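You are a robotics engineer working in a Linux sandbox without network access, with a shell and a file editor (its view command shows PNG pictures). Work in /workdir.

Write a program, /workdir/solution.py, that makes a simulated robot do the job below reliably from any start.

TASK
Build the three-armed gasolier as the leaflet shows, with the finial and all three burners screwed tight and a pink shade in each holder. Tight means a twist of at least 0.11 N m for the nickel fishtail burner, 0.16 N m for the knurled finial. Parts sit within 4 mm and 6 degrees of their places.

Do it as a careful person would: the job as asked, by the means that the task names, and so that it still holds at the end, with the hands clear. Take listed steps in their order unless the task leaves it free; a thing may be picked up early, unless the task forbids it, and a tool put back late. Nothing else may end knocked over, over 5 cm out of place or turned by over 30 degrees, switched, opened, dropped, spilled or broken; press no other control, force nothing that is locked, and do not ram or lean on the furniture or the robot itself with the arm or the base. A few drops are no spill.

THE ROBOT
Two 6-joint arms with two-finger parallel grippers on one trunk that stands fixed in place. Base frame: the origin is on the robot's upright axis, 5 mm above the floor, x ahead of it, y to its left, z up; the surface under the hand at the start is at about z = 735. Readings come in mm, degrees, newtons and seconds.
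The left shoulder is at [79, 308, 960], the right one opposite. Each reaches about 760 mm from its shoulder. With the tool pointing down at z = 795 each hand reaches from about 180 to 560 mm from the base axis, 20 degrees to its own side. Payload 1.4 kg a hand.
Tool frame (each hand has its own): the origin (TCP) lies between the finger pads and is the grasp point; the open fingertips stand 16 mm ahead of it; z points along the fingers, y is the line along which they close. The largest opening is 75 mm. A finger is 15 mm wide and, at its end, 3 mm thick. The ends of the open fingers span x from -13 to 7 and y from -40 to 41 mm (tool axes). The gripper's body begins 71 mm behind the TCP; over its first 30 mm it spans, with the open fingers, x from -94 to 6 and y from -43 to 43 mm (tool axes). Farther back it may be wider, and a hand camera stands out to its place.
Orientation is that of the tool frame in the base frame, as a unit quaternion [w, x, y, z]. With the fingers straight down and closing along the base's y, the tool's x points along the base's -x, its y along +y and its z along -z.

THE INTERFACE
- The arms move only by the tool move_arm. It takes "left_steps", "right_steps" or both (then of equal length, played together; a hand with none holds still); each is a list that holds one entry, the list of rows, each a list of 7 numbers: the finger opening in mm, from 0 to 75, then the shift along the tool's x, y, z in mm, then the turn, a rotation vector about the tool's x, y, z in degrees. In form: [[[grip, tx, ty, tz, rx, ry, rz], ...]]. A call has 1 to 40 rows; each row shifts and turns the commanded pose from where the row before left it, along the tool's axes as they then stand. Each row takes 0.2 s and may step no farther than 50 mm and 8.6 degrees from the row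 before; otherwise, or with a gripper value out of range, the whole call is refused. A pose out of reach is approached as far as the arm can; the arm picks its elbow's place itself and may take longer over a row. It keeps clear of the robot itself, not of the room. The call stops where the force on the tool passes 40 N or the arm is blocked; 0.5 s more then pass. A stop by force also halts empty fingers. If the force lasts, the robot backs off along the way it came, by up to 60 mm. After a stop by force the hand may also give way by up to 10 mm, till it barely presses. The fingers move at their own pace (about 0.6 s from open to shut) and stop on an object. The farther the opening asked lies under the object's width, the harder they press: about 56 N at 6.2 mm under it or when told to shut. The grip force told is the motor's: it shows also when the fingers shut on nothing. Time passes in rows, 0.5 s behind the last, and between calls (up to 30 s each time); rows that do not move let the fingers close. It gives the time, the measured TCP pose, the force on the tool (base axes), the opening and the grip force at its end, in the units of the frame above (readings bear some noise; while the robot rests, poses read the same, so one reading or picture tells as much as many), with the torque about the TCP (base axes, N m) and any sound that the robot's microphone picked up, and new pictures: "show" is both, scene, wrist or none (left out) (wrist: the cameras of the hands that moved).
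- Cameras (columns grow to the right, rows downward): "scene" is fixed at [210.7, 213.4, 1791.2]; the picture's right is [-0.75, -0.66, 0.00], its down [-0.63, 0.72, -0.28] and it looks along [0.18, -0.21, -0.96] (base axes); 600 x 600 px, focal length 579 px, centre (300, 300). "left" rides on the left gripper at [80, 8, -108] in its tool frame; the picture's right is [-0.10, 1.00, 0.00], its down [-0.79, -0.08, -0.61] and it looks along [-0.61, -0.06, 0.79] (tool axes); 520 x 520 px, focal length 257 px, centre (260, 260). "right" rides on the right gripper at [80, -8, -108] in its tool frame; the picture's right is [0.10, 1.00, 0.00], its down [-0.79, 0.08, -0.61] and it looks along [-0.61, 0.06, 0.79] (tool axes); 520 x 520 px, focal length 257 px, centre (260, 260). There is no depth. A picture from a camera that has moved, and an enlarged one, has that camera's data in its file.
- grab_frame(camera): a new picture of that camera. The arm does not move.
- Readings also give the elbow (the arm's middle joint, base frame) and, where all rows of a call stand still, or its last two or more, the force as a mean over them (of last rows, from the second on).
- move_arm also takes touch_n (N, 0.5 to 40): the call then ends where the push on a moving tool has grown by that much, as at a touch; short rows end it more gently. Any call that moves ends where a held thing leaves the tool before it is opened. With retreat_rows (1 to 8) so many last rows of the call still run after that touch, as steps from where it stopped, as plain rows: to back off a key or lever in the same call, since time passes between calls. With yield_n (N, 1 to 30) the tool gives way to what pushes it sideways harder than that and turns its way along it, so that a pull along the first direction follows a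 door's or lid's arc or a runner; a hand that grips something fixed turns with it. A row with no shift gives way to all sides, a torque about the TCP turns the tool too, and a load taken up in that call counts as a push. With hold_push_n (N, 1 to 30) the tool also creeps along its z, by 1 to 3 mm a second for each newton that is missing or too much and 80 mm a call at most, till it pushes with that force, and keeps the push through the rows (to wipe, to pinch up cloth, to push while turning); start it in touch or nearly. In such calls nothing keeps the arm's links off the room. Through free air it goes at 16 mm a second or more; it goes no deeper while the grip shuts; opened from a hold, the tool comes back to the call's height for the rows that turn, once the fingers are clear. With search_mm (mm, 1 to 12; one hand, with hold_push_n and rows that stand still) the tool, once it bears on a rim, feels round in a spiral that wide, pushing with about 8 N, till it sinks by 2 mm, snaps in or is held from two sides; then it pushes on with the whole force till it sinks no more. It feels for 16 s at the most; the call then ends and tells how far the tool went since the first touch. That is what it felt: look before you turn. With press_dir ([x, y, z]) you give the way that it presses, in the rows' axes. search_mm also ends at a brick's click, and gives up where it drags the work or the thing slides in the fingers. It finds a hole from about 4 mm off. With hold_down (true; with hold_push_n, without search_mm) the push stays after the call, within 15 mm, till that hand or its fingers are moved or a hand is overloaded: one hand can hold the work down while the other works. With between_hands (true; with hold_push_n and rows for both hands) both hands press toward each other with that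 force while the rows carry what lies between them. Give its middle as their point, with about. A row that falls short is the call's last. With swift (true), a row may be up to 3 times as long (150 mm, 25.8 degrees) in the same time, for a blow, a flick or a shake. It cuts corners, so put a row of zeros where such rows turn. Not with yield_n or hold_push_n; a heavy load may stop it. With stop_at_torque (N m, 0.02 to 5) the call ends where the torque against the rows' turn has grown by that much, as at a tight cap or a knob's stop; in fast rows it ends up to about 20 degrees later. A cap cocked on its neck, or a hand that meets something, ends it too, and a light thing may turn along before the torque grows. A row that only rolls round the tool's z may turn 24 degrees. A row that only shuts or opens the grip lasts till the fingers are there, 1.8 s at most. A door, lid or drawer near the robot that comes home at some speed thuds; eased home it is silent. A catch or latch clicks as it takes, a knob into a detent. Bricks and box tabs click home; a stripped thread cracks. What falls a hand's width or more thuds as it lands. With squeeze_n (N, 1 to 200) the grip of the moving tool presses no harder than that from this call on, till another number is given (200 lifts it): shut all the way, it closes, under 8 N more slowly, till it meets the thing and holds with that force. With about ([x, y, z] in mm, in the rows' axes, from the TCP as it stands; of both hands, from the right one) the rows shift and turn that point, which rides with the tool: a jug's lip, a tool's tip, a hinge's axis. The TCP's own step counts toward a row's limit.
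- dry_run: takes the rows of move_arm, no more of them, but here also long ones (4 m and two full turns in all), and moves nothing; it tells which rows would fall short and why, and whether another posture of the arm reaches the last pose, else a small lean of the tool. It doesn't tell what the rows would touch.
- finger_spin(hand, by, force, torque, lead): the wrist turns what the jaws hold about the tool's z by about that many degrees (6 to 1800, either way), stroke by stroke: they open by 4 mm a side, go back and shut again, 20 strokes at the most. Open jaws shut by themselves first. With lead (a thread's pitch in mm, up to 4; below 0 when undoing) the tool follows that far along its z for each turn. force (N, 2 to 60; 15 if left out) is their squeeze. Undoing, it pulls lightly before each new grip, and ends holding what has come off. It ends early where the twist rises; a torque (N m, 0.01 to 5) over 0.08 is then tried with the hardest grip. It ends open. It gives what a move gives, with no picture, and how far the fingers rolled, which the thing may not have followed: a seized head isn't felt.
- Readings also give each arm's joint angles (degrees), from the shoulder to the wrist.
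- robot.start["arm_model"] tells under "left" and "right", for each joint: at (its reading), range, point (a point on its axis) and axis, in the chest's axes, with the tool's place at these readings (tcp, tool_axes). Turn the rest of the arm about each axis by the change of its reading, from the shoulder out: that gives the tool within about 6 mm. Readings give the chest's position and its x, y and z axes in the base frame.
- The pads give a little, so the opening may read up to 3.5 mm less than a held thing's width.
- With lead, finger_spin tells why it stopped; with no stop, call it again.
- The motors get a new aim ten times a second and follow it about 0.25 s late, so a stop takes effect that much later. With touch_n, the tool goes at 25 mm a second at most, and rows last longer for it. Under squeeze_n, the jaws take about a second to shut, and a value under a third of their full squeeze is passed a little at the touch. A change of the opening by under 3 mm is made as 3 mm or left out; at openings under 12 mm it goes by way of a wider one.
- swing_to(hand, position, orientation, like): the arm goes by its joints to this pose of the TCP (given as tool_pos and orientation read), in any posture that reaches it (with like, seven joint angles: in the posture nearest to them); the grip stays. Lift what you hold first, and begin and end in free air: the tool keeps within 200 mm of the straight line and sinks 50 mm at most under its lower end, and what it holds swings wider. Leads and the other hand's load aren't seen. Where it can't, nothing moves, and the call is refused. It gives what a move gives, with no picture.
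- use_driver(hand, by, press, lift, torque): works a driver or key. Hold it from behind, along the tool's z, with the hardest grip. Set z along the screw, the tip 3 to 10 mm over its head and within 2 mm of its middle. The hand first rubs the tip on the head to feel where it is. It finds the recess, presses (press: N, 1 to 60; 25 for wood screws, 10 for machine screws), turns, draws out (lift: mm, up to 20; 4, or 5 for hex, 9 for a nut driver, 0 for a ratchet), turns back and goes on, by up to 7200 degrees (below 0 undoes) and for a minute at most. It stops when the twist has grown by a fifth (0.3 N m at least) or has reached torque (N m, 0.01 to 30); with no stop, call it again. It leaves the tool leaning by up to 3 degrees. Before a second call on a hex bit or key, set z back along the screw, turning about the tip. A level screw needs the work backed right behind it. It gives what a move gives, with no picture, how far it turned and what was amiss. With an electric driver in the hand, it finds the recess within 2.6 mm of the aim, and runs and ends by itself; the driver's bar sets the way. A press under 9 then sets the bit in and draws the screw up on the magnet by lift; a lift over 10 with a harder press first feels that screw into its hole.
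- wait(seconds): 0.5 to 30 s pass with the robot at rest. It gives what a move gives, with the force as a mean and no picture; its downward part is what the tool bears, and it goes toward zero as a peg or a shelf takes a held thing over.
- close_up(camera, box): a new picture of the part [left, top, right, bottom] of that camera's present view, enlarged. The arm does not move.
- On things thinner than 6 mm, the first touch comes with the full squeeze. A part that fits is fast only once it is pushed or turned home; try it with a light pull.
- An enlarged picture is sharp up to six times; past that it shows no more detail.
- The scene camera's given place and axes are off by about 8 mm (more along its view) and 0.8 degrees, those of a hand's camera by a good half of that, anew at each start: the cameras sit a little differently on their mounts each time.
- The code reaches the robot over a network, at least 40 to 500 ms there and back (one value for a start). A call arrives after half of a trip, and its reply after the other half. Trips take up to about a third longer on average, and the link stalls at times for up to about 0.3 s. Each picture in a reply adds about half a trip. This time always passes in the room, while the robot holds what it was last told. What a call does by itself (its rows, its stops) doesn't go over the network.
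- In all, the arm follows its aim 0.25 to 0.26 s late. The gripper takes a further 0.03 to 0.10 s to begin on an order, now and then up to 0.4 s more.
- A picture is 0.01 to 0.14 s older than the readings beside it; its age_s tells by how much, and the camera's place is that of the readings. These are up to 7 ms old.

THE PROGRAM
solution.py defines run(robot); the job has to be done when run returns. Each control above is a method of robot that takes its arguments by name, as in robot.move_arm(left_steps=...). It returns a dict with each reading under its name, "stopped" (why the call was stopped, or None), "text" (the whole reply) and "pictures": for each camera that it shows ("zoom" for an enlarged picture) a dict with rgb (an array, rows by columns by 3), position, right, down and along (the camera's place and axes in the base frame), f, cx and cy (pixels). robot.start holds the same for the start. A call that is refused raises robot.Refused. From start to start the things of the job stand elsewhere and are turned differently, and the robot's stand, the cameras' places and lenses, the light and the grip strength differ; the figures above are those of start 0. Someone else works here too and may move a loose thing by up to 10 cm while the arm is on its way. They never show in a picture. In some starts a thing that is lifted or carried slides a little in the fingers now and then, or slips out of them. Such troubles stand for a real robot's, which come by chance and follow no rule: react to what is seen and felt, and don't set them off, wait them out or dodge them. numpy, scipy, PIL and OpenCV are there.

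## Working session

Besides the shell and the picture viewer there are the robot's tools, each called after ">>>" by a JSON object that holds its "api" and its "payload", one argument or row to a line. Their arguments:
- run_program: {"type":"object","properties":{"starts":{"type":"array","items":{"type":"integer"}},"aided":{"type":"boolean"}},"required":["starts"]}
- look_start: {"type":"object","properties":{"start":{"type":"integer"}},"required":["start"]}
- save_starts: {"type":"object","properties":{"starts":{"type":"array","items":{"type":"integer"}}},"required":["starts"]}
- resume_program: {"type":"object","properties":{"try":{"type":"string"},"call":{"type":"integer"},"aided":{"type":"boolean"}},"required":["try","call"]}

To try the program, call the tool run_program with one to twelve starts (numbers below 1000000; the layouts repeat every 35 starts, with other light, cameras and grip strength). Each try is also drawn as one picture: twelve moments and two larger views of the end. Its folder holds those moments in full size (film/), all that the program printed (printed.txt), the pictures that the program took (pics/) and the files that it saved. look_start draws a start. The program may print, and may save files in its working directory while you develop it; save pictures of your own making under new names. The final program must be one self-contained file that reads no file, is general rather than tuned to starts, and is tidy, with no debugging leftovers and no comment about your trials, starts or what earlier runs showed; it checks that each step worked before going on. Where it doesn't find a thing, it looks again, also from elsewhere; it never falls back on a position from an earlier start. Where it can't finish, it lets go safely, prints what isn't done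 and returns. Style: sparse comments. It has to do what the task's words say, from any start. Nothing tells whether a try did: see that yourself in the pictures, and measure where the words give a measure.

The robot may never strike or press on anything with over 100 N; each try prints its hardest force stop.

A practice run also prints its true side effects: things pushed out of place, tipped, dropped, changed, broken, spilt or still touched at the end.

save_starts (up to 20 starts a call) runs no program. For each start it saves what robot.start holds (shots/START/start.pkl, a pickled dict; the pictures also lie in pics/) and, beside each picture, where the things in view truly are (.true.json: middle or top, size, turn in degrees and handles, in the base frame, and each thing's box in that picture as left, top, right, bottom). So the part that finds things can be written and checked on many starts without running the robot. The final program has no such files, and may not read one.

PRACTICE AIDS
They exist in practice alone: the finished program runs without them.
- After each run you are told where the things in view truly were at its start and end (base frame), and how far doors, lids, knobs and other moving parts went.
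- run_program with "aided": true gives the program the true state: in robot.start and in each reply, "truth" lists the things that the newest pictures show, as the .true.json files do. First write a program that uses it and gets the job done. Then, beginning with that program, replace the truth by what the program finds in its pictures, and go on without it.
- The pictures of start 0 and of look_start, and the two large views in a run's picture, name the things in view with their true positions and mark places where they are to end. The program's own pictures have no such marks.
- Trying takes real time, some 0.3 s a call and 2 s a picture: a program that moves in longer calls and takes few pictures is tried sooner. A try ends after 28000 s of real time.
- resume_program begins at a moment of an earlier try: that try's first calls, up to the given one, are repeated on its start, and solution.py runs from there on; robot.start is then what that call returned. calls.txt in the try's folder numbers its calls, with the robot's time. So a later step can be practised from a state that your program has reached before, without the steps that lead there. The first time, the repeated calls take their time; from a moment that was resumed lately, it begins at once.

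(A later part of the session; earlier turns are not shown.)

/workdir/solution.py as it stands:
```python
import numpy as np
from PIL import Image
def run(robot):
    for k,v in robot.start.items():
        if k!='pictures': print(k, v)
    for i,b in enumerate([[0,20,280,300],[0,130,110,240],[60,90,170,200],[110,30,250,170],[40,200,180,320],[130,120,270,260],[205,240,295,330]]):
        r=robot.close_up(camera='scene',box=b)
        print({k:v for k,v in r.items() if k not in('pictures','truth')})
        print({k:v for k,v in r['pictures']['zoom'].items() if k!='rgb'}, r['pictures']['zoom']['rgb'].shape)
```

View /workdir/tmp/m.png

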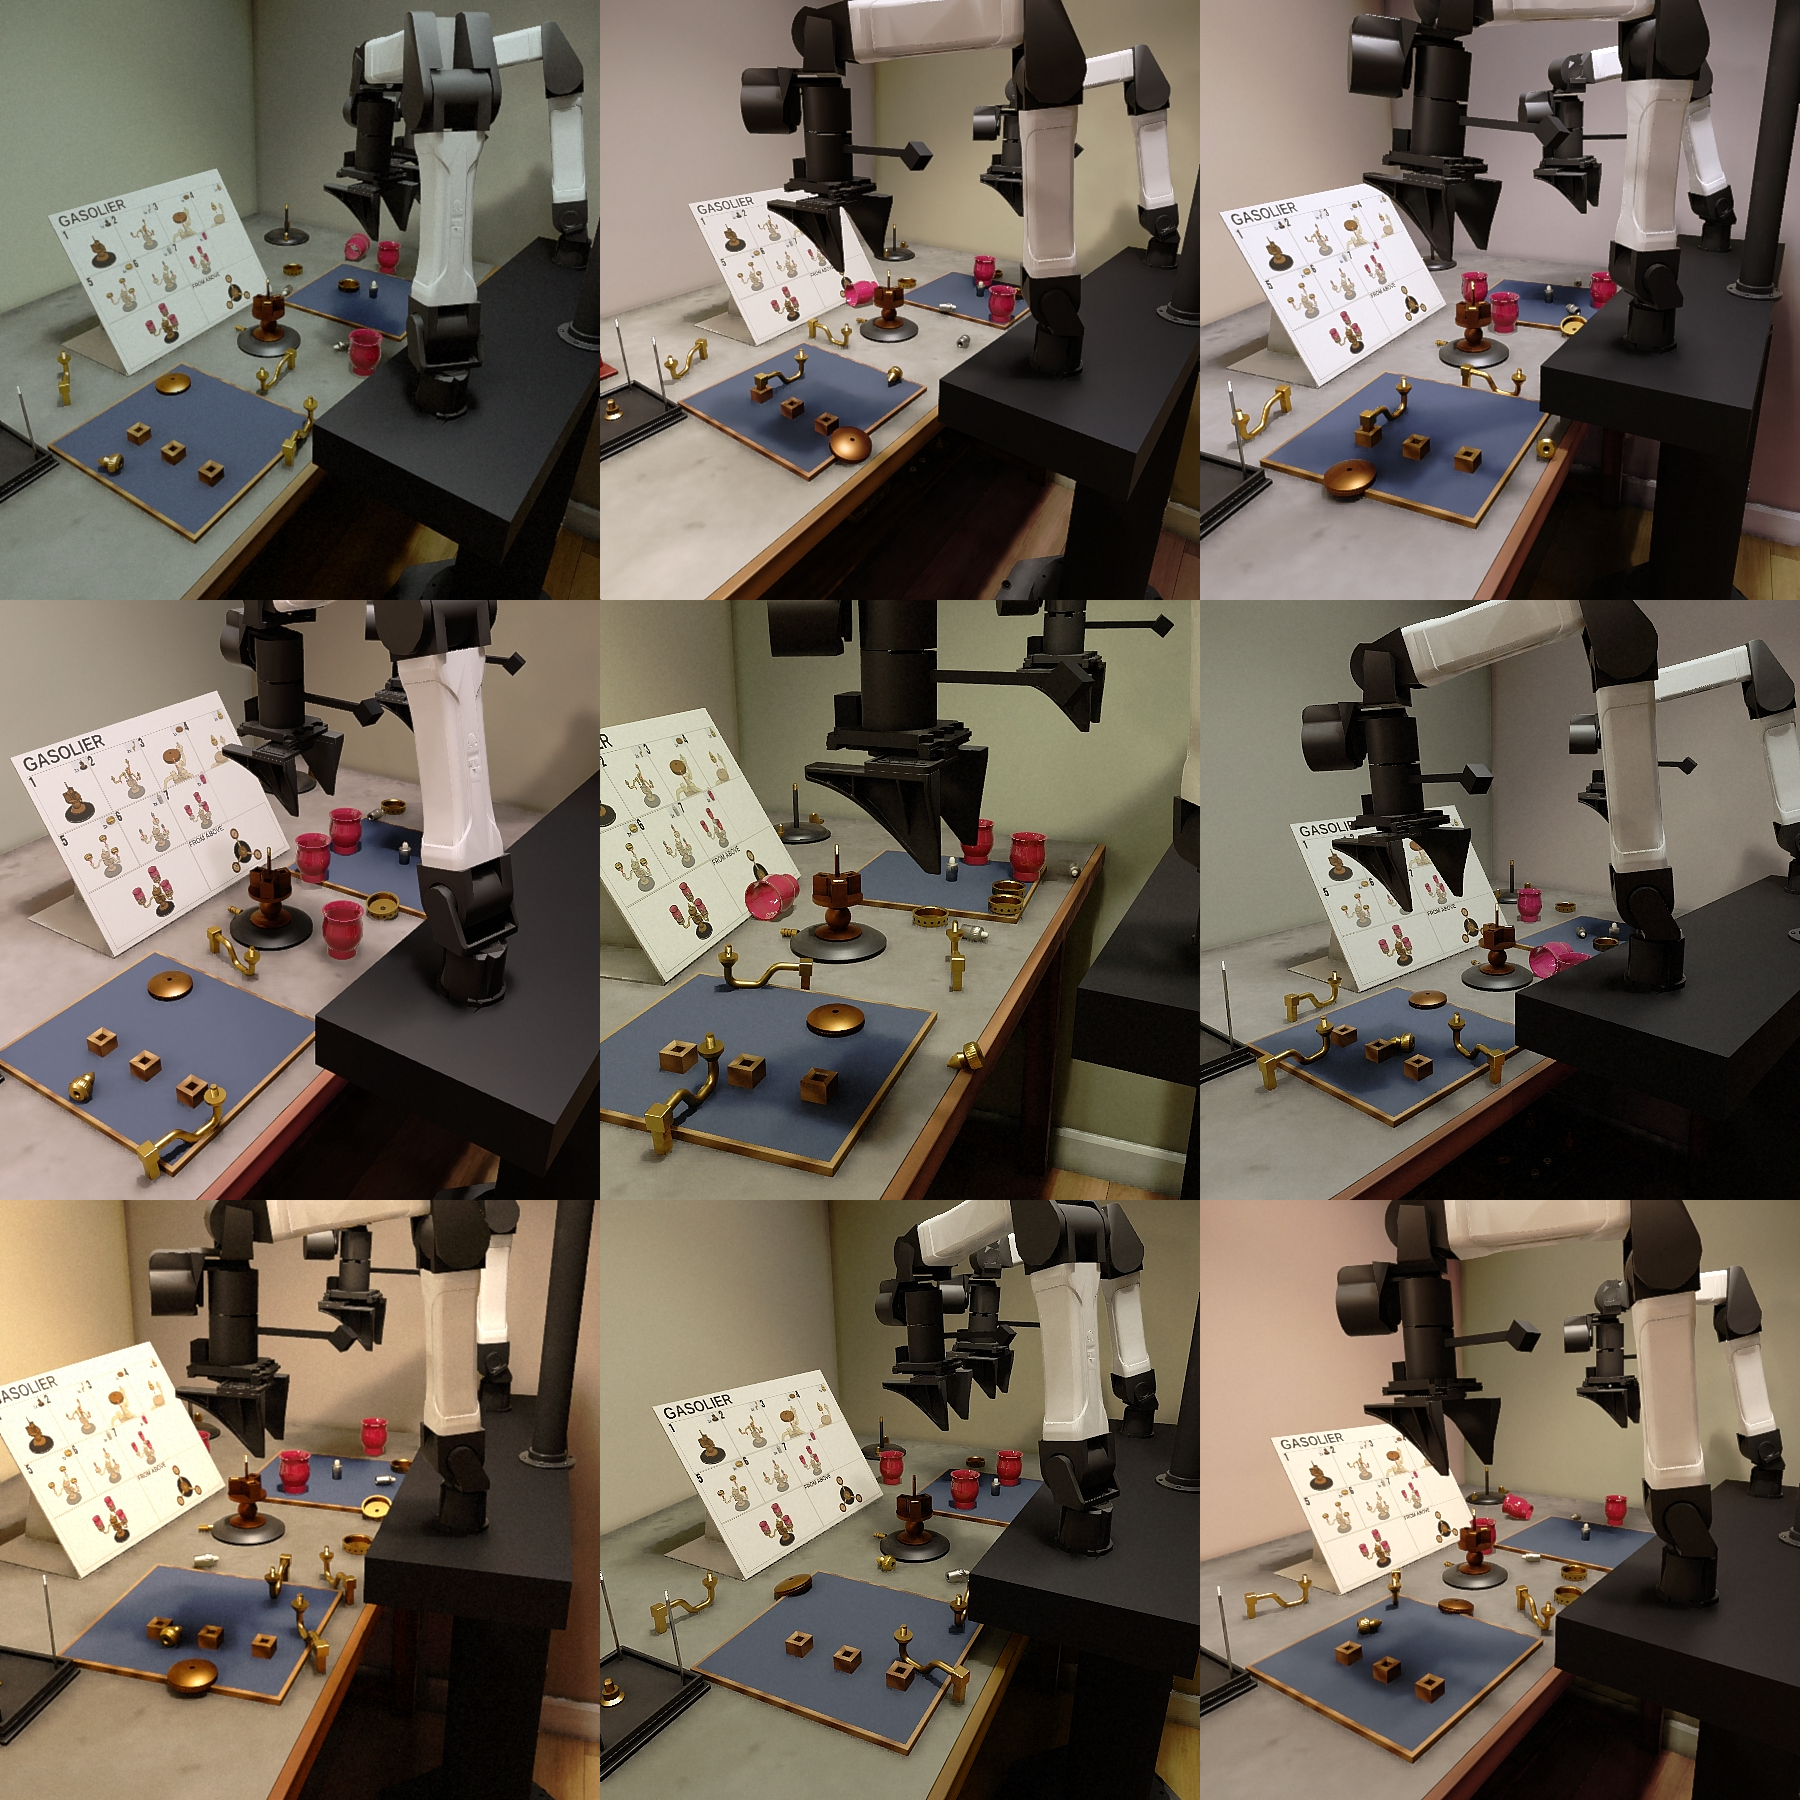

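```bash
cd /workdir; which gcc g++ cc clang tcc rustc go; python3 --version; pip list 2>/dev/null | head -40; lscpu | egrep 'Model name|Flags' | cut -c1-1500; df -h /workdir | tail -1; python3 - <<'EOF'
import numpy as np,time
a=np.random.rand(2000,2000).astype('f4')
t=time.time(); a@a; a@a; print(32/(time.time()-t),'GFLOPS')
EOF
```

```text
Python 3.13.15
/dev/vda        252G  1.5G   80G   2% /
383.19784615296766 GFLOPSwhich: no gcc in (/usr/local/sbin:/usr/local/bin:/usr/sbin:/usr/bin:/sbin:/bin)
which: no g++ in (/usr/local/sbin:/usr/local/bin:/usr/sbin:/usr/bin:/sbin:/bin)
which: no cc in (/usr/local/sbin:/usr/local/bin:/usr/sbin:/usr/bin:/sbin:/bin)
which: no clang in (/usr/local/sbin:/usr/local/bin:/usr/sbin:/usr/bin:/sbin:/bin)
which: no tcc in (/usr/local/sbin:/usr/local/bin:/usr/sbin:/usr/bin:/sbin:/bin)
which: no rustc in (/usr/local/sbin:/usr/local/bin:/usr/sbin:/usr/bin:/sbin:/bin)
which: no go in (/usr/local/sbin:/usr/local/bin:/usr/sbin:/usr/bin:/sbin:/bin)
bash: lscpu: command not found
```

```bash
cd /workdir; cat > tmp/camerr.py <<'EOF'
import json,pickle,numpy as np,itertools
from scipy.optimize import least_squares
from scipy.spatial.transform import Rotation as Rot
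np.set_printoptions(precision=1,suppress=True,linewidth=200)
C=np.array(list(itertools.product([-.5,.5],repeat=3)))
for s in range(35):
    d=pickle.load(open(f'shots/{s}/start.pkl','rb'))
    line=f'{s} '
    for c in ('scene','left','right'):
        p=d['pictures'][c]
        R=np.array([p['right'],p['down'],p['along']]).T; t=np.array(p['position'])
        T=[x for x in json.load(open(f'shots/{s}/pics/000_{c}.true.json'))['things'] if x['tilt']==0 and 'box' in x]
        W=p['rgb'].shape[0]
        def res(x):
            R2=Rot.from_rotvec(np.radians(x[:3])).as_matrix()@R; t2=t+x[3:6]; out=[]
            for o in T:
                P=(C*o['size'])@Rot.from_euler('z',o['yaw'],degrees=True).as_matrix().T+o['centre']
                q=(P-t2)@R2; u=q[:,:2]/q[:,2:]*p['f']+p['cx']
                b=np.r_[u.min(0),u.max(0)]; B=np.array(o['box'])
                out+=list((b-B)[(B>0)&(B<W-1)])
            return np.r_[out,x[3:6]/30]
        r=least_squares(res,np.zeros(6),loss='soft_l1')
        line+=f"| {c[0]} n{len(T)} r{r.x[:3]} t{r.x[3:]} e{np.sqrt(np.mean(r.fun**2)):.1f} "
    if s<20: print(line)
EOF
python3 tmp/camerr.py
```

```text
0 | s n9 r[ 2.8  2.8 -0.5] t[ 34.2 -36.3  59.9] e9.5 | l n2 r[ 17.8 -28.8 -14.2] t[-141.4   95.5   46.2] e18.8 | r n9 r[-6.1 -0.8 -2.2] t[-16.3  16.9   1.1] e15.0 
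1 | s n8 r[-0.4  0.1  0.3] t[-23.9  30.2  21.1] e8.3 | l n8 r[ 3.4  5.2 -4. ] t[22.7  2.7 31.9] e12.3 | r n6 r[-3.2 -0.4 -4.6] t[-8.1 30.   5.6] e11.5 
2 | s n8 r[ 1.6  0.4 -0.7] t[-33.6 114.4  82.1] e5.8 | l n3 r[4.2 6.8 9.3] t[-91.9  22.1 226.1] e11.6 | r n8 r[5.3 3.3 2.2] t[  5.  -48.8  20.4] e10.8 
3 | s n7 r[ 3.2 -1.   3.4] t[-96.1  15.1  97. ] e7.2 | l n6 r[ 12.  -19.3   5.6] t[-121.9  -83.2  -42.4] e21.4 | r n6 r[5.2 4.3 4.5] t[ 18.6 -46.3  13.8] e14.0 
4 | s n8 r[ 2.  -1.3  1.1] t[-55.1  30.6  65.8] e14.5 | l n8 r[1.2 2.  2.3] t[ 4.  -9.6 32.1] e12.0 | r n8 r[ 1.1 -3.7  2.2] t[-17.8  -5.3  -4.1] e17.4 
5 | s n9 r[ 4.  -0.8  1. ] t[-50.   36.3  71.9] e6.0 | l n4 r[  2.4 -19.4  -0.1] t[-107.8  -17.4  -73.8] e19.6 | r n8 r[-4.6 -4.7  0.3] t[-41.7   8.3  -5.7] e16.3 
6 | s n8 r[ 1.5 -1.7  2.2] t[-85.6  32.2  43. ] e12.9 | l n5 r[ 6.8 10.6  4.7] t[-37.  -26.6 242.1] e20.5 | r n8 r[ 0.7 -0.5  0.7] t[-10.2 -10.    9.4] e16.6 
7 | s n9 r[2.  0.2 0.6] t[-29.4  40.2  80.2] e5.9 | l n5 r[ 4.4 -6.3  1.1] t[-55.8 -24.3  12.4] e17.3 | r n8 r[ 0.7  0.2 -1.1] t[6.4 0.8 6.9] e29.1 
8 | s n7 r[ 2.4 -0.9 -1.2] t[-17.3 112.5  83.9] e5.6 | l n7 r[ 7.   2.7 -1.2] t[  0.1 -27.1  58. ] e10.1 | r n8 r[ 0.6  0.1 -1.1] t[ 7.9  6.5 12.8] e12.1 
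9 | s n7 r[ 0.9 -0.2  0.2] t[-53.   58.4  42.4] e4.8 | l n5 r[12.7 -1.9  0.9] t[-68.9 -41.3 189.8] e12.5 | r n7 r[-3.8 -9.8  2.9] t[-75.9  -7.5 -18.4] e10.5 
10 | s n9 r[ 0.6 -0.4  1.3] t[-34.1   3.4  12.4] e5.0 | l n6 r[ 7.4 -9.   1.5] t[-58.5 -56.1  13.3] e6.7 | r n9 r[-1.5 -1.8  1.1] t[-15.7   0.3   3.5] e11.0 
11 | s n9 r[ 1.  10.   0.4] t[204.3 -21.4  66.5] e6.7 | l n4 r[-1.8 -4.2  1.4] t[-23.2  26.3   7.4] e15.3 | r n7 r[-1.2  3.6 -3.7] t[44.9 26.  25.1] e11.9 
12 | s n6 r[ 1.6  0.1 -0.6] t[ 16.1 104.5  76.8] e6.3 | l n4 r[ 24.8 -19.3  -0.4] t[-223.9  -88.5  196.7] e22.6 | r n8 r[1.7 0.2 0.6] t[ -6.2 -31.7  -3.7] e12.6 
13 | s n9 r[ 1.6 -0.8  1.1] t[-35.2  50.4  30.3] e4.6 | l n4 r[ 2.4 -9.2  4.2] t[-73.1 -31.7 -20.9] e21.1 | r n9 r[-0.3 -1.5 -0.9] t[-28.6  -9.7  -4.7] e13.9 
14 | s n8 r[-0.6 -2.4  0.9] t[-8.8  9.2 -5.9] e5.4 | l n4 r[-14.   -8.7  -5.1] t[-37.   90.  -40.3] e13.5 | r n8 r[ 1.4 -2.  -1.1] t[-12.8   2.2   5. ] e20.0 
15 | s n7 r[ 1.8 -0.6  1.2] t[-44.   71.9  59.6] e5.9 | l n6 r[11.1  4.4  4.9] t[ -4.9 -56.3  67.8] e10.4 | r n7 r[-0.8  6.7  2. ] t[ 37.8 -13.2  34.7] e15.2 
16 | s n10 r[ 1.2 -1.7  1.8] t[-59.1  11.1  17.7] e9.1 | l n5 r[ 1.9 -3.9  0. ] t[-34.7 -25.7  11.7] e23.3 | r n9 r[ 0.3 -1.3 -5.4] t[-8.4 11.8 19.4] e13.5 
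17 | s n8 r[-0.5  1.6 -0.6] t[21.9 10.2 37.9] e9.2 | l n5 r[-0.1  5.1 -1.9] t[23.3  9.6 43.3] e18.4 | r n7 r[0.9 3.6 0.8] t[14.4 -5.6 32.4] e10.9 
18 | s n9 r[ 1.  -1.4  0.7] t[-39.5  -3.   -2.7] e7.3 | l n9 r[-1.  -3.2 -1.2] t[-22.7  -5.3  -0.4] e9.8 | r n9 r[-0.2 -0.4  2. ] t[-5.6 -8.1  8.4] e10.4 
19 | s n9 r[ 0.3 -0.7  0.6] t[-11.7  -4.6  11.4] e5.6 | l n6 r[ 1.5 -5.5  0.4] t[-68.8 -22.4  -0.8] e12.7 | r n7 r[-3.   2.9 -0.3] t[13.1 -9.  11.8] e11.6 
```

>>> {"api": "save_starts", "payload": {
  "starts": [35,36,71,1052]
}}

```text
shots/35: start.pkl, pics/000_scene.true.json, pics/000_right.true.json, pics/000_left.true.json
shots/36: start.pkl, pics/000_scene.true.json, pics/000_right.true.json, pics/000_left.true.json
shots/71: start.pkl, pics/000_scene.true.json, pics/000_right.true.json, pics/000_left.true.json
shots/1052: start.pkl, pics/000_scene.true.json, pics/000_right.true.json, pics/000_left.true.json
```

```bash
cd /workdir; python3 - <<'EOF'
import json,glob,pickle
ab={'gasolier stand':'ST','scroll arm':'A','pierced glass holder':'H','pink tulip shade':'S','bronze hub cover':'C','nickel fishtail burner':'B','knurled finial':'F'}
for s in (0,35,1,36,71,2,1052):
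    T={}
    for c in ('scene','left','right'):
        for t in json.load(open(f'shots/{s}/pics/000_{c}.true.json'))['things']:
            T[(t['name'],tuple(t['centre']))]=t
    out=[]
    for k in sorted(T):
        t=T[k]
        if t['name'] in ab:
            c=t['centre']
            out.append(f"{ab[t['name']]}({c[0]:.0f},{c[1]:.0f}"+(f",t{t['tilt']}" if t['tilt']>4 else '')+(f",y{t['yaw']:.0f},z{t['foot_top_z'][0]:.0f}" if ab[t['name']]=='ST' else '')+")")
    p=pickle.load(open(f'shots/{s}/start.pkl','rb'))['pictures']
    print(s,' '.join(out[:7]),p['scene']['position'],p['scene']['f'],p['left']['f'])
print([tuple(pickle.load(open(f'shots/{s}/start.pkl','rb'))['pictures']['scene']['position'].round(-1).astype(int).tolist()) for s in range(12,35)])
EOF
```

```text
0 C(540,227) ST(506,28,y-92,z735) F(589,120,t90) B(292,117,t90) B(388,-251) B(473,-54,t90) H(277,-170) [ 210.7  213.4 1791.2] 578.9 257.2
35 C(540,227) ST(506,28,y-92,z731) F(589,120,t90) B(292,117,t90) B(388,-251) B(473,-54,t90) H(277,-170) [ -44.7  716.4 1213.1] 652.4 257.2
1 C(485,391) ST(477,169,y-84,z738) F(400,573,t90) B(338,105,t90) B(404,-113) B(574,-15,t90) H(278,-228,t25) [-149.6  865.5 1288.9] 557.5 257.2
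36 C(485,391) ST(477,169,y-84,z742) F(400,573,t90) B(338,105,t90) B(404,-113) B(574,-15,t90) H(278,-228,t25) [ -29.6  981.3 1157. ] 537.0 257.2
71 C(485,391) ST(477,169,y-84,z742) F(400,573,t90) B(338,105,t90) B(404,-113) B(574,-15,t90) H(278,-228,t25) [ 115.4  401.9 1835.4] 580.2 257.2
2 C(250,510,t18) ST(474,169,y-83,z749) F(312,343,t90) B(305,128,t90) B(406,-113) B(415,19,t90) H(335,-160) [-145.3  912.9 1183.1] 502.6 257.2
1052 C(250,510,t18) ST(474,169,y-83,z746) F(312,343,t90) B(305,128,t90) B(406,-113) B(415,19,t90) H(335,-160) [-168.5  896.5 1183.9] 501.4 257.2
[(-130, 1530, 1500), (360, 1010, 1090), (340, 960, 1060), (100, 880, 1130), (-10, 910, 1080), (140, -220, 1880), (-50, 810, 1270), (160, 1030, 1160), (130, 90, 1840), (-80, 1290, 1300), (150, 970, 1170), (-40, 1330, 1410), (20, 1420, 1150), (-170, 1300, 1230), (310, 930, 1200), (-70, 950, 1130), (-140, 1290, 1200), (210, 1050, 1140), (20, 0, 1480), (180, -380, 2110), (10, 870, 1270), (20, 10, 1480), (160, 1700, 1270)]
```

```bash
cd /workdir; mkdir -p src; cat > src/kin.py <<'EOF'
import numpy as np
from scipy.spatial.transform import Rotation

HANDS = ('left', 'right')
SIDE = {'left': 1.0, 'right': -1.0}
UP = np.array([0.0, 0.0, 1.0])
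Q_LOW = np.array([-148.0, -88.0, 2.0, -88.0, 2.0, -118.0])
Q_HIGH = np.array([148.0, 118.0, 175.0, 88.0, 178.0, 118.0])
UPPER_ARM, FOREARM, WRIST_LINK, FOREARM_BEND = 264.0, 252.25, 74.0, 13.76
WRIST_IN_TOOL = np.array([-44.0, 0.0, -166.3])


def unit(v):
    v = np.asarray(v, float)
    return v / (np.linalg.norm(v, axis=-1, keepdims=True) + 1e-12)


def rot(vec_deg):
    return Rotation.from_rotvec(np.radians(vec_deg)).as_matrix()


def rotvec(R):
    return np.degrees(Rotation.from_matrix(R).as_rotvec())


def pose(R=None, p=(0, 0, 0)):
    T = np.eye(4)
    if R is not None:
        T[:3, :3] = R
    T[:3, 3] = p
    return T


def inv(T):
    return pose(T[:3, :3].T, -T[:3, :3].T @ T[:3, 3])


def apply(T, points):
    return np.asarray(points, float) @ T[:3, :3].T + T[:3, 3]


def wrap(a):
    return (a + 180.0) % 360.0 - 180.0


def tool_rotation(heading, pitch=0.0, lean=0.0):
    """Fingers down, body toward heading; pitch swings the fingertips toward heading."""
    return rot([0, 0, heading]) @ rot([lean, 0, 0]) @ rot([0, -pitch, 0]) @ np.diag([-1.0, 1.0, -1.0])


def arm_frames(hand, q):
    """Joint points, joint axes and the tool's pose."""
    s = SIDE[hand]
    a = np.radians(-s * q[0])
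    out, side = np.array([np.cos(a), np.sin(a), 0]), np.array([-np.sin(a), np.cos(a), 0])
    link = lambda deg: out * np.sin(np.radians(deg)) + UP * np.cos(np.radians(deg))
    base = np.array([60.0, 300.0 * s, 960.0])
    shoulder = base + 20.0 * out
    elbow = shoulder + UPPER_ARM * link(q[1])
    knuckle = elbow + FOREARM * link(q[1] + q[2] - FOREARM_BEND)
    pitch = q[1] + q[2] + q[3]
    wrist = knuckle + WRIST_LINK * link(pitch)
    ahead = link(pitch - 90)
    b, c = np.radians(s * (q[4] - 90)), np.radians(-s * q[5])
    z = link(pitch) * np.cos(b) + side * np.sin(b)
    y0 = side * np.cos(b) - link(pitch) * np.sin(b)
    R = np.column_stack([y0 * np.sin(c) - ahead * np.cos(c), y0 * np.cos(c) + ahead * np.sin(c), z])
    points = np.array([base, shoulder, elbow, knuckle, wrist, wrist])
    axes = np.array([-s * UP, side, side, side, s * ahead, -s * z])
    return points, axes, pose(R, wrist - R @ WRIST_IN_TOOL)


def joints_for(hand, T):
    """Joint angles (elbow up) for one tool pose or many, and the degrees left to the nearest limit."""
    s = SIDE[hand]
    R, deg = T[..., :3, :3], np.degrees
    w = T[..., :3, 3] + R @ WRIST_IN_TOOL - [60.0, 300.0 * s, 960.0]
    a = np.arctan2(w[..., 1], w[..., 0])
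    ca, sa = np.cos(a), np.sin(a)
    outward = R[..., 0, :] * ca[..., None] + R[..., 1, :] * sa[..., None]
    across = R[..., 1, 2] * ca - R[..., 0, 2] * sa
    pitch = np.arctan2(outward[..., 2], R[..., 2, 2]) % (2 * np.pi)
    ahead = R[..., 2, :] * np.sin(pitch)[..., None] - outward * np.cos(pitch)[..., None]
    roll = np.arctan2(ahead[..., 1], -ahead[..., 0])
    radius = np.hypot(w[..., 0], w[..., 1])
    r = radius - 20.0 - WRIST_LINK * np.sin(pitch)
    h = w[..., 2] - WRIST_LINK * np.cos(pitch)
    cos_bend = (r * r + h * h - UPPER_ARM ** 2 - FOREARM ** 2) / (2 * UPPER_ARM * FOREARM)
    bend = np.arccos(np.clip(cos_bend, -1, 1))
    q1 = deg(np.arctan2(r, h) - np.arctan2(FOREARM * np.sin(bend), UPPER_ARM + FOREARM * np.cos(bend)))
    q2 = deg(bend) + FOREARM_BEND
    q = np.stack([-s * deg(a), q1, q2, wrap(deg(pitch) - q1 - q2),
                  90 + s * deg(np.arcsin(np.clip(across, -1, 1))), -s * deg(roll)], -1)
    margin = np.minimum(q - Q_LOW, Q_HIGH - q).min(-1)
    margin = np.minimum(margin, np.where(cos_bend < 1, (deg(bend) - 12) / 2, -6 - 100 * (cos_bend - 1)))
    return q, np.minimum(margin, (radius - 60) / 5)
EOF
cat > tmp/t1.py <<'EOF'
import sys; sys.path.insert(0,'src')
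from kin import *
import pickle
np.set_printoptions(precision=2,suppress=True,linewidth=200)
for s in (0,1):
  d=pickle.load(open(f'shots/{s}/start.pkl','rb'))
  for h in HANDS:
    q=np.delete(d['arm_model'][h]['at'],2)
    P,A,T=arm_frames(h,q)
    print(T[:3,3]-d[h+'_tool_pos'],rotvec(T[:3,:3]@np.array(d['arm_model'][h]['tool_axes'])),np.abs(A-np.delete(d['arm_model'][h]['axis'],2,0)).max())
    q2=q+np.random.randn(6)*15
    print(joints_for(h,arm_frames(h,q2)[2])[0]-q2)
for z in (745,790,850,880,910,940,980):
  o=[]
  for pitch in (-45,-20,0,5,10,20,30,45,60,90):
    rs=[r for r in range(50,850,5) if joints_for('left',pose(tool_rotation(0,pitch),(60+r,300,z)))[1]>2]
    rs2=[r for r in range(50,850,5) if joints_for('left',pose(rot([0,-pitch,0])@tool_rotation(90,0),(60+r,300,z)))[1]>2]
    o.append(f"{pitch}:{(min(rs),max(rs),max(rs2)) if rs and rs2 else None}")
  print(z,*o)
EOF
python3 tmp/t1.py; MUJOCO_GL=osmesa python3 -c "
import mujoco; print(mujoco.__version__)
m=mujoco.MjModel.from_xml_string('<mujoco><worldbody><geom size=\"1\"/></worldbody></mujoco>'); r=mujoco.Renderer(m)" 2>&1 | tail -1
```

```text
[-0.22  0.14  0.05] [-0.01  0.   -0.01] 9.250570156918089e-05
[ 0.  0. -0. -0.  0.  0.]
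[ 0.06  0.28 -0.07] [-0.  0. -0.] 5.9496017634330656e-05
[ 0. -0.  0. -0.  0.  0.]
[ 0.03 -0.02 -0.14] [0.   0.01 0.  ] 0.00013206206406454583
[-0. -0. -0.  0.  0. -0.]
[-0.1  -0.05  0.08] [-0.   -0.   -0.01] 8.739098706511683e-05
[-0. -0. -0.  0.  0. -0.]
745 -45:(50, 275, 295) -20:(50, 405, 440) 0:(70, 485, 525) 5:(90, 505, 545) 10:(110, 525, 570) 20:(155, 570, 610) 30:(195, 610, 645) 45:(255, 665, 695) 60:(340, 710, 725) 90:(595, 740, 720)
790 -45:(50, 260, 270) -20:(50, 390, 425) 0:(50, 480, 520) 5:(60, 500, 545) 10:(80, 520, 565) 20:(125, 565, 605) 30:(175, 605, 645) 45:(250, 665, 695) 60:(300, 715, 735) 90:(580, 755, 740)
850 -45:(50, 220, 220) -20:(50, 360, 390) 0:(50, 470, 510) 5:(50, 490, 530) 10:(60, 510, 555) 20:(90, 555, 595) 30:(120, 595, 640) 45:(185, 660, 695) 60:(290, 715, 735) 90:(540, 765, 755)
880 -45:(50, 190, 170) -20:(50, 340, 365) 0:(50, 460, 500) 5:(50, 480, 520) 10:(60, 500, 545) 20:(90, 545, 590) 30:(120, 590, 630) 45:(160, 655, 690) 60:(260, 710, 735) 90:(505, 770, 760)
910 -45:(50, 145, 70) -20:(50, 310, 325) 0:(50, 440, 485) 5:(50, 470, 510) 10:(60, 490, 535) 20:(90, 535, 580) 30:(120, 580, 620) 45:(160, 645, 685) 60:(195, 705, 730) 90:(460, 770, 765)
940 -45:None -20:(50, 260, 265) 0:(50, 415, 460) 5:(50, 450, 495) 10:(60, 475, 520) 20:(90, 520, 565) 30:(120, 565, 610) 45:(160, 635, 675) 60:(195, 695, 725) 90:(355, 770, 765)
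980 -45:None -20:None 0:(80, 370, 415) 5:(70, 410, 460) 10:(65, 445, 495) 20:(90, 500, 545) 30:(120, 545, 595) 45:(160, 615, 660) 60:(195, 685, 715) 90:(330, 765, 765)
AttributeError: 'NoneType' object has no attribute 'glGetError'
```

```bash
cd /workdir; cat > src/dev0.py <<'EOF'
import time, pickle, os
np.set_printoptions(precision=2, suppress=True, linewidth=200)
class Rig:
    def __init__(s, robot):
        s.r=robot; s.state=dict(robot.start); s.log=[]; s.n=0
        s.cmd={h:s.read(h) for h in HANDS}; s.grip={h:75.0 for h in HANDS}
        s.keep('start',robot.start,{})
    def keep(s,name,r,kw):
        e={k:v for k,v in s.state.items() if k not in('pictures','arm_model')}
        e['call']=name; e['n']=s.n; e['kw']=kw; e['cmd']={h:s.cmd[h].copy() for h in HANDS}
        e['pictures']={c:{k:v for k,v in p.items() if k!='rgb'} for c,p in (r.get('pictures') or {}).items()}
        s.log.append(e)
    def call(s,name,**kw):
        r=getattr(s.r,name)(**kw); s.n+=1
        s.state.update({k:v for k,v in r.items() if v is None or not isinstance(v,str) or k in('text','stopped')}); s.keep(name,r,kw); return r
    def save(s): pickle.dump(s.log,open('log.pkl','wb'))
    def read(s,h):
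        w,x,y,z=s.state[h+'_orientation']
        return pose(Rotation.from_quat([x,y,z,w]).as_matrix(),s.state[h+'_tool_pos'])
    def q(s,h): return np.delete(s.state[h+'_joint angles'],2)
    def rows(s,h,Ts,mm=40,deg=8):
        rows=[];poses=[];A=s.cmd[h]
        for B in Ts:
            rv=rotvec(B[:3,:3]@A[:3,:3].T); d=B[:3,3]-A[:3,3]
            n=int(max(1,np.ceil(np.linalg.norm(d)/mm),np.ceil(np.linalg.norm(rv)/deg))); P=A
            for i in range(1,n+1):
                Q=pose(rot(rv*i/n)@A[:3,:3],A[:3,3]+d*i/n); D=inv(P)@Q
                rows.append([float(s.grip[h]),*map(float,D[:3,3]),*map(float,rotvec(D[:3,:3]))]); poses.append(Q); P=Q
            A=B
        return rows,poses
    def go(s,h,*Ts,mm=40,deg=8,**kw):
        rows,poses=s.rows(h,Ts,mm,deg)
        for i in range(0,len(rows),40):
            s.cmd[h]=poses[min(i+39,len(rows)-1)]
            r=s.call('move_arm',**{h+'_steps':[rows[i:i+40]]},**kw)
            if r['stopped']: print('STOP',r['stopped']); break
        return r
    def err(s,h):
        T=s.read(h); C=s.cmd[h]
        return f"dp{T[:3,3]-C[:3,3]} dr{rotvec(T[:3,:3]@C[:3,:3].T)} dq{s.q(h)-joints_for(h,C)[0]} F{s.state[h+'_wrist_force']} M{s.state[h+'_wrist_torque']} t{s.state['clock']}"
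CAM={h:pose(np.array([[-0.0995*SIDE[h],0.995,0],[-0.788,-0.0788*SIDE[h],-0.6106],[-0.6076,-0.0608*SIDE[h],0.792]]).T,[80,8*SIDE[h],-108]) for h in HANDS}
EOF
cat > src/e1.py <<'EOF'
def run(robot):
    g=Rig(robot); t0=time.time()
    print(os.cpu_count(), t0)
    a=np.random.rand(2000,2000).astype('f4'); t=time.time(); a@a; print(16/(time.time()-t),'GFLOPS')
    h='left'
    for i in range(3):
        r=g.go(h,g.cmd[h]); print('zero',g.err(h))
    print(r['text'])
    T=pose(tool_rotation(0),(400,350,900))
    g.go(h,T); print('far',g.err(h))
    for i in range(2):
        r=g.go(h,g.cmd[h]); print('zero',g.err(h))
    for ax in range(3):
        for d in (1,1,1,1,1,-1,-1,-1,-1,-1,-1,-1,-1,-1,-1,5):
            T=T.copy(); T[ax,3]+=d; g.go(h,T); print(ax,d,g.err(h))
    print('real',time.time()-t0)
    for h in HANDS:
        s=SIDE[h]
        for (x,y,z,hd,pt) in [(330,480,950,30,10),(450,480,950,20,25),(500,300,950,0,30),(400,300,930,60,10),(400,300,930,-60,10),(300,300,900,0,0),(350,130,950,-30,20),(450,130,960,-25,40),(350,200,900,-70,50),(300,330,970,0,10)]:
            g.go(h,pose(tool_rotation(hd*s,pt),(x,y*s,z))); print(h,g.err(h))
            t=time.time(); g.call('grab_frame',camera=h); t1=time.time()
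            for b in ([0,0,260,260],[260,0,520,260]): g.call('close_up',camera=h,box=b)
            print('pic',t1-t,time.time()-t1)
    print('real',time.time()-t0,time.time())
    g.save()
EOF
cat src/kin.py src/dev0.py src/e1.py > solution.py
```

```text
(no output)
```

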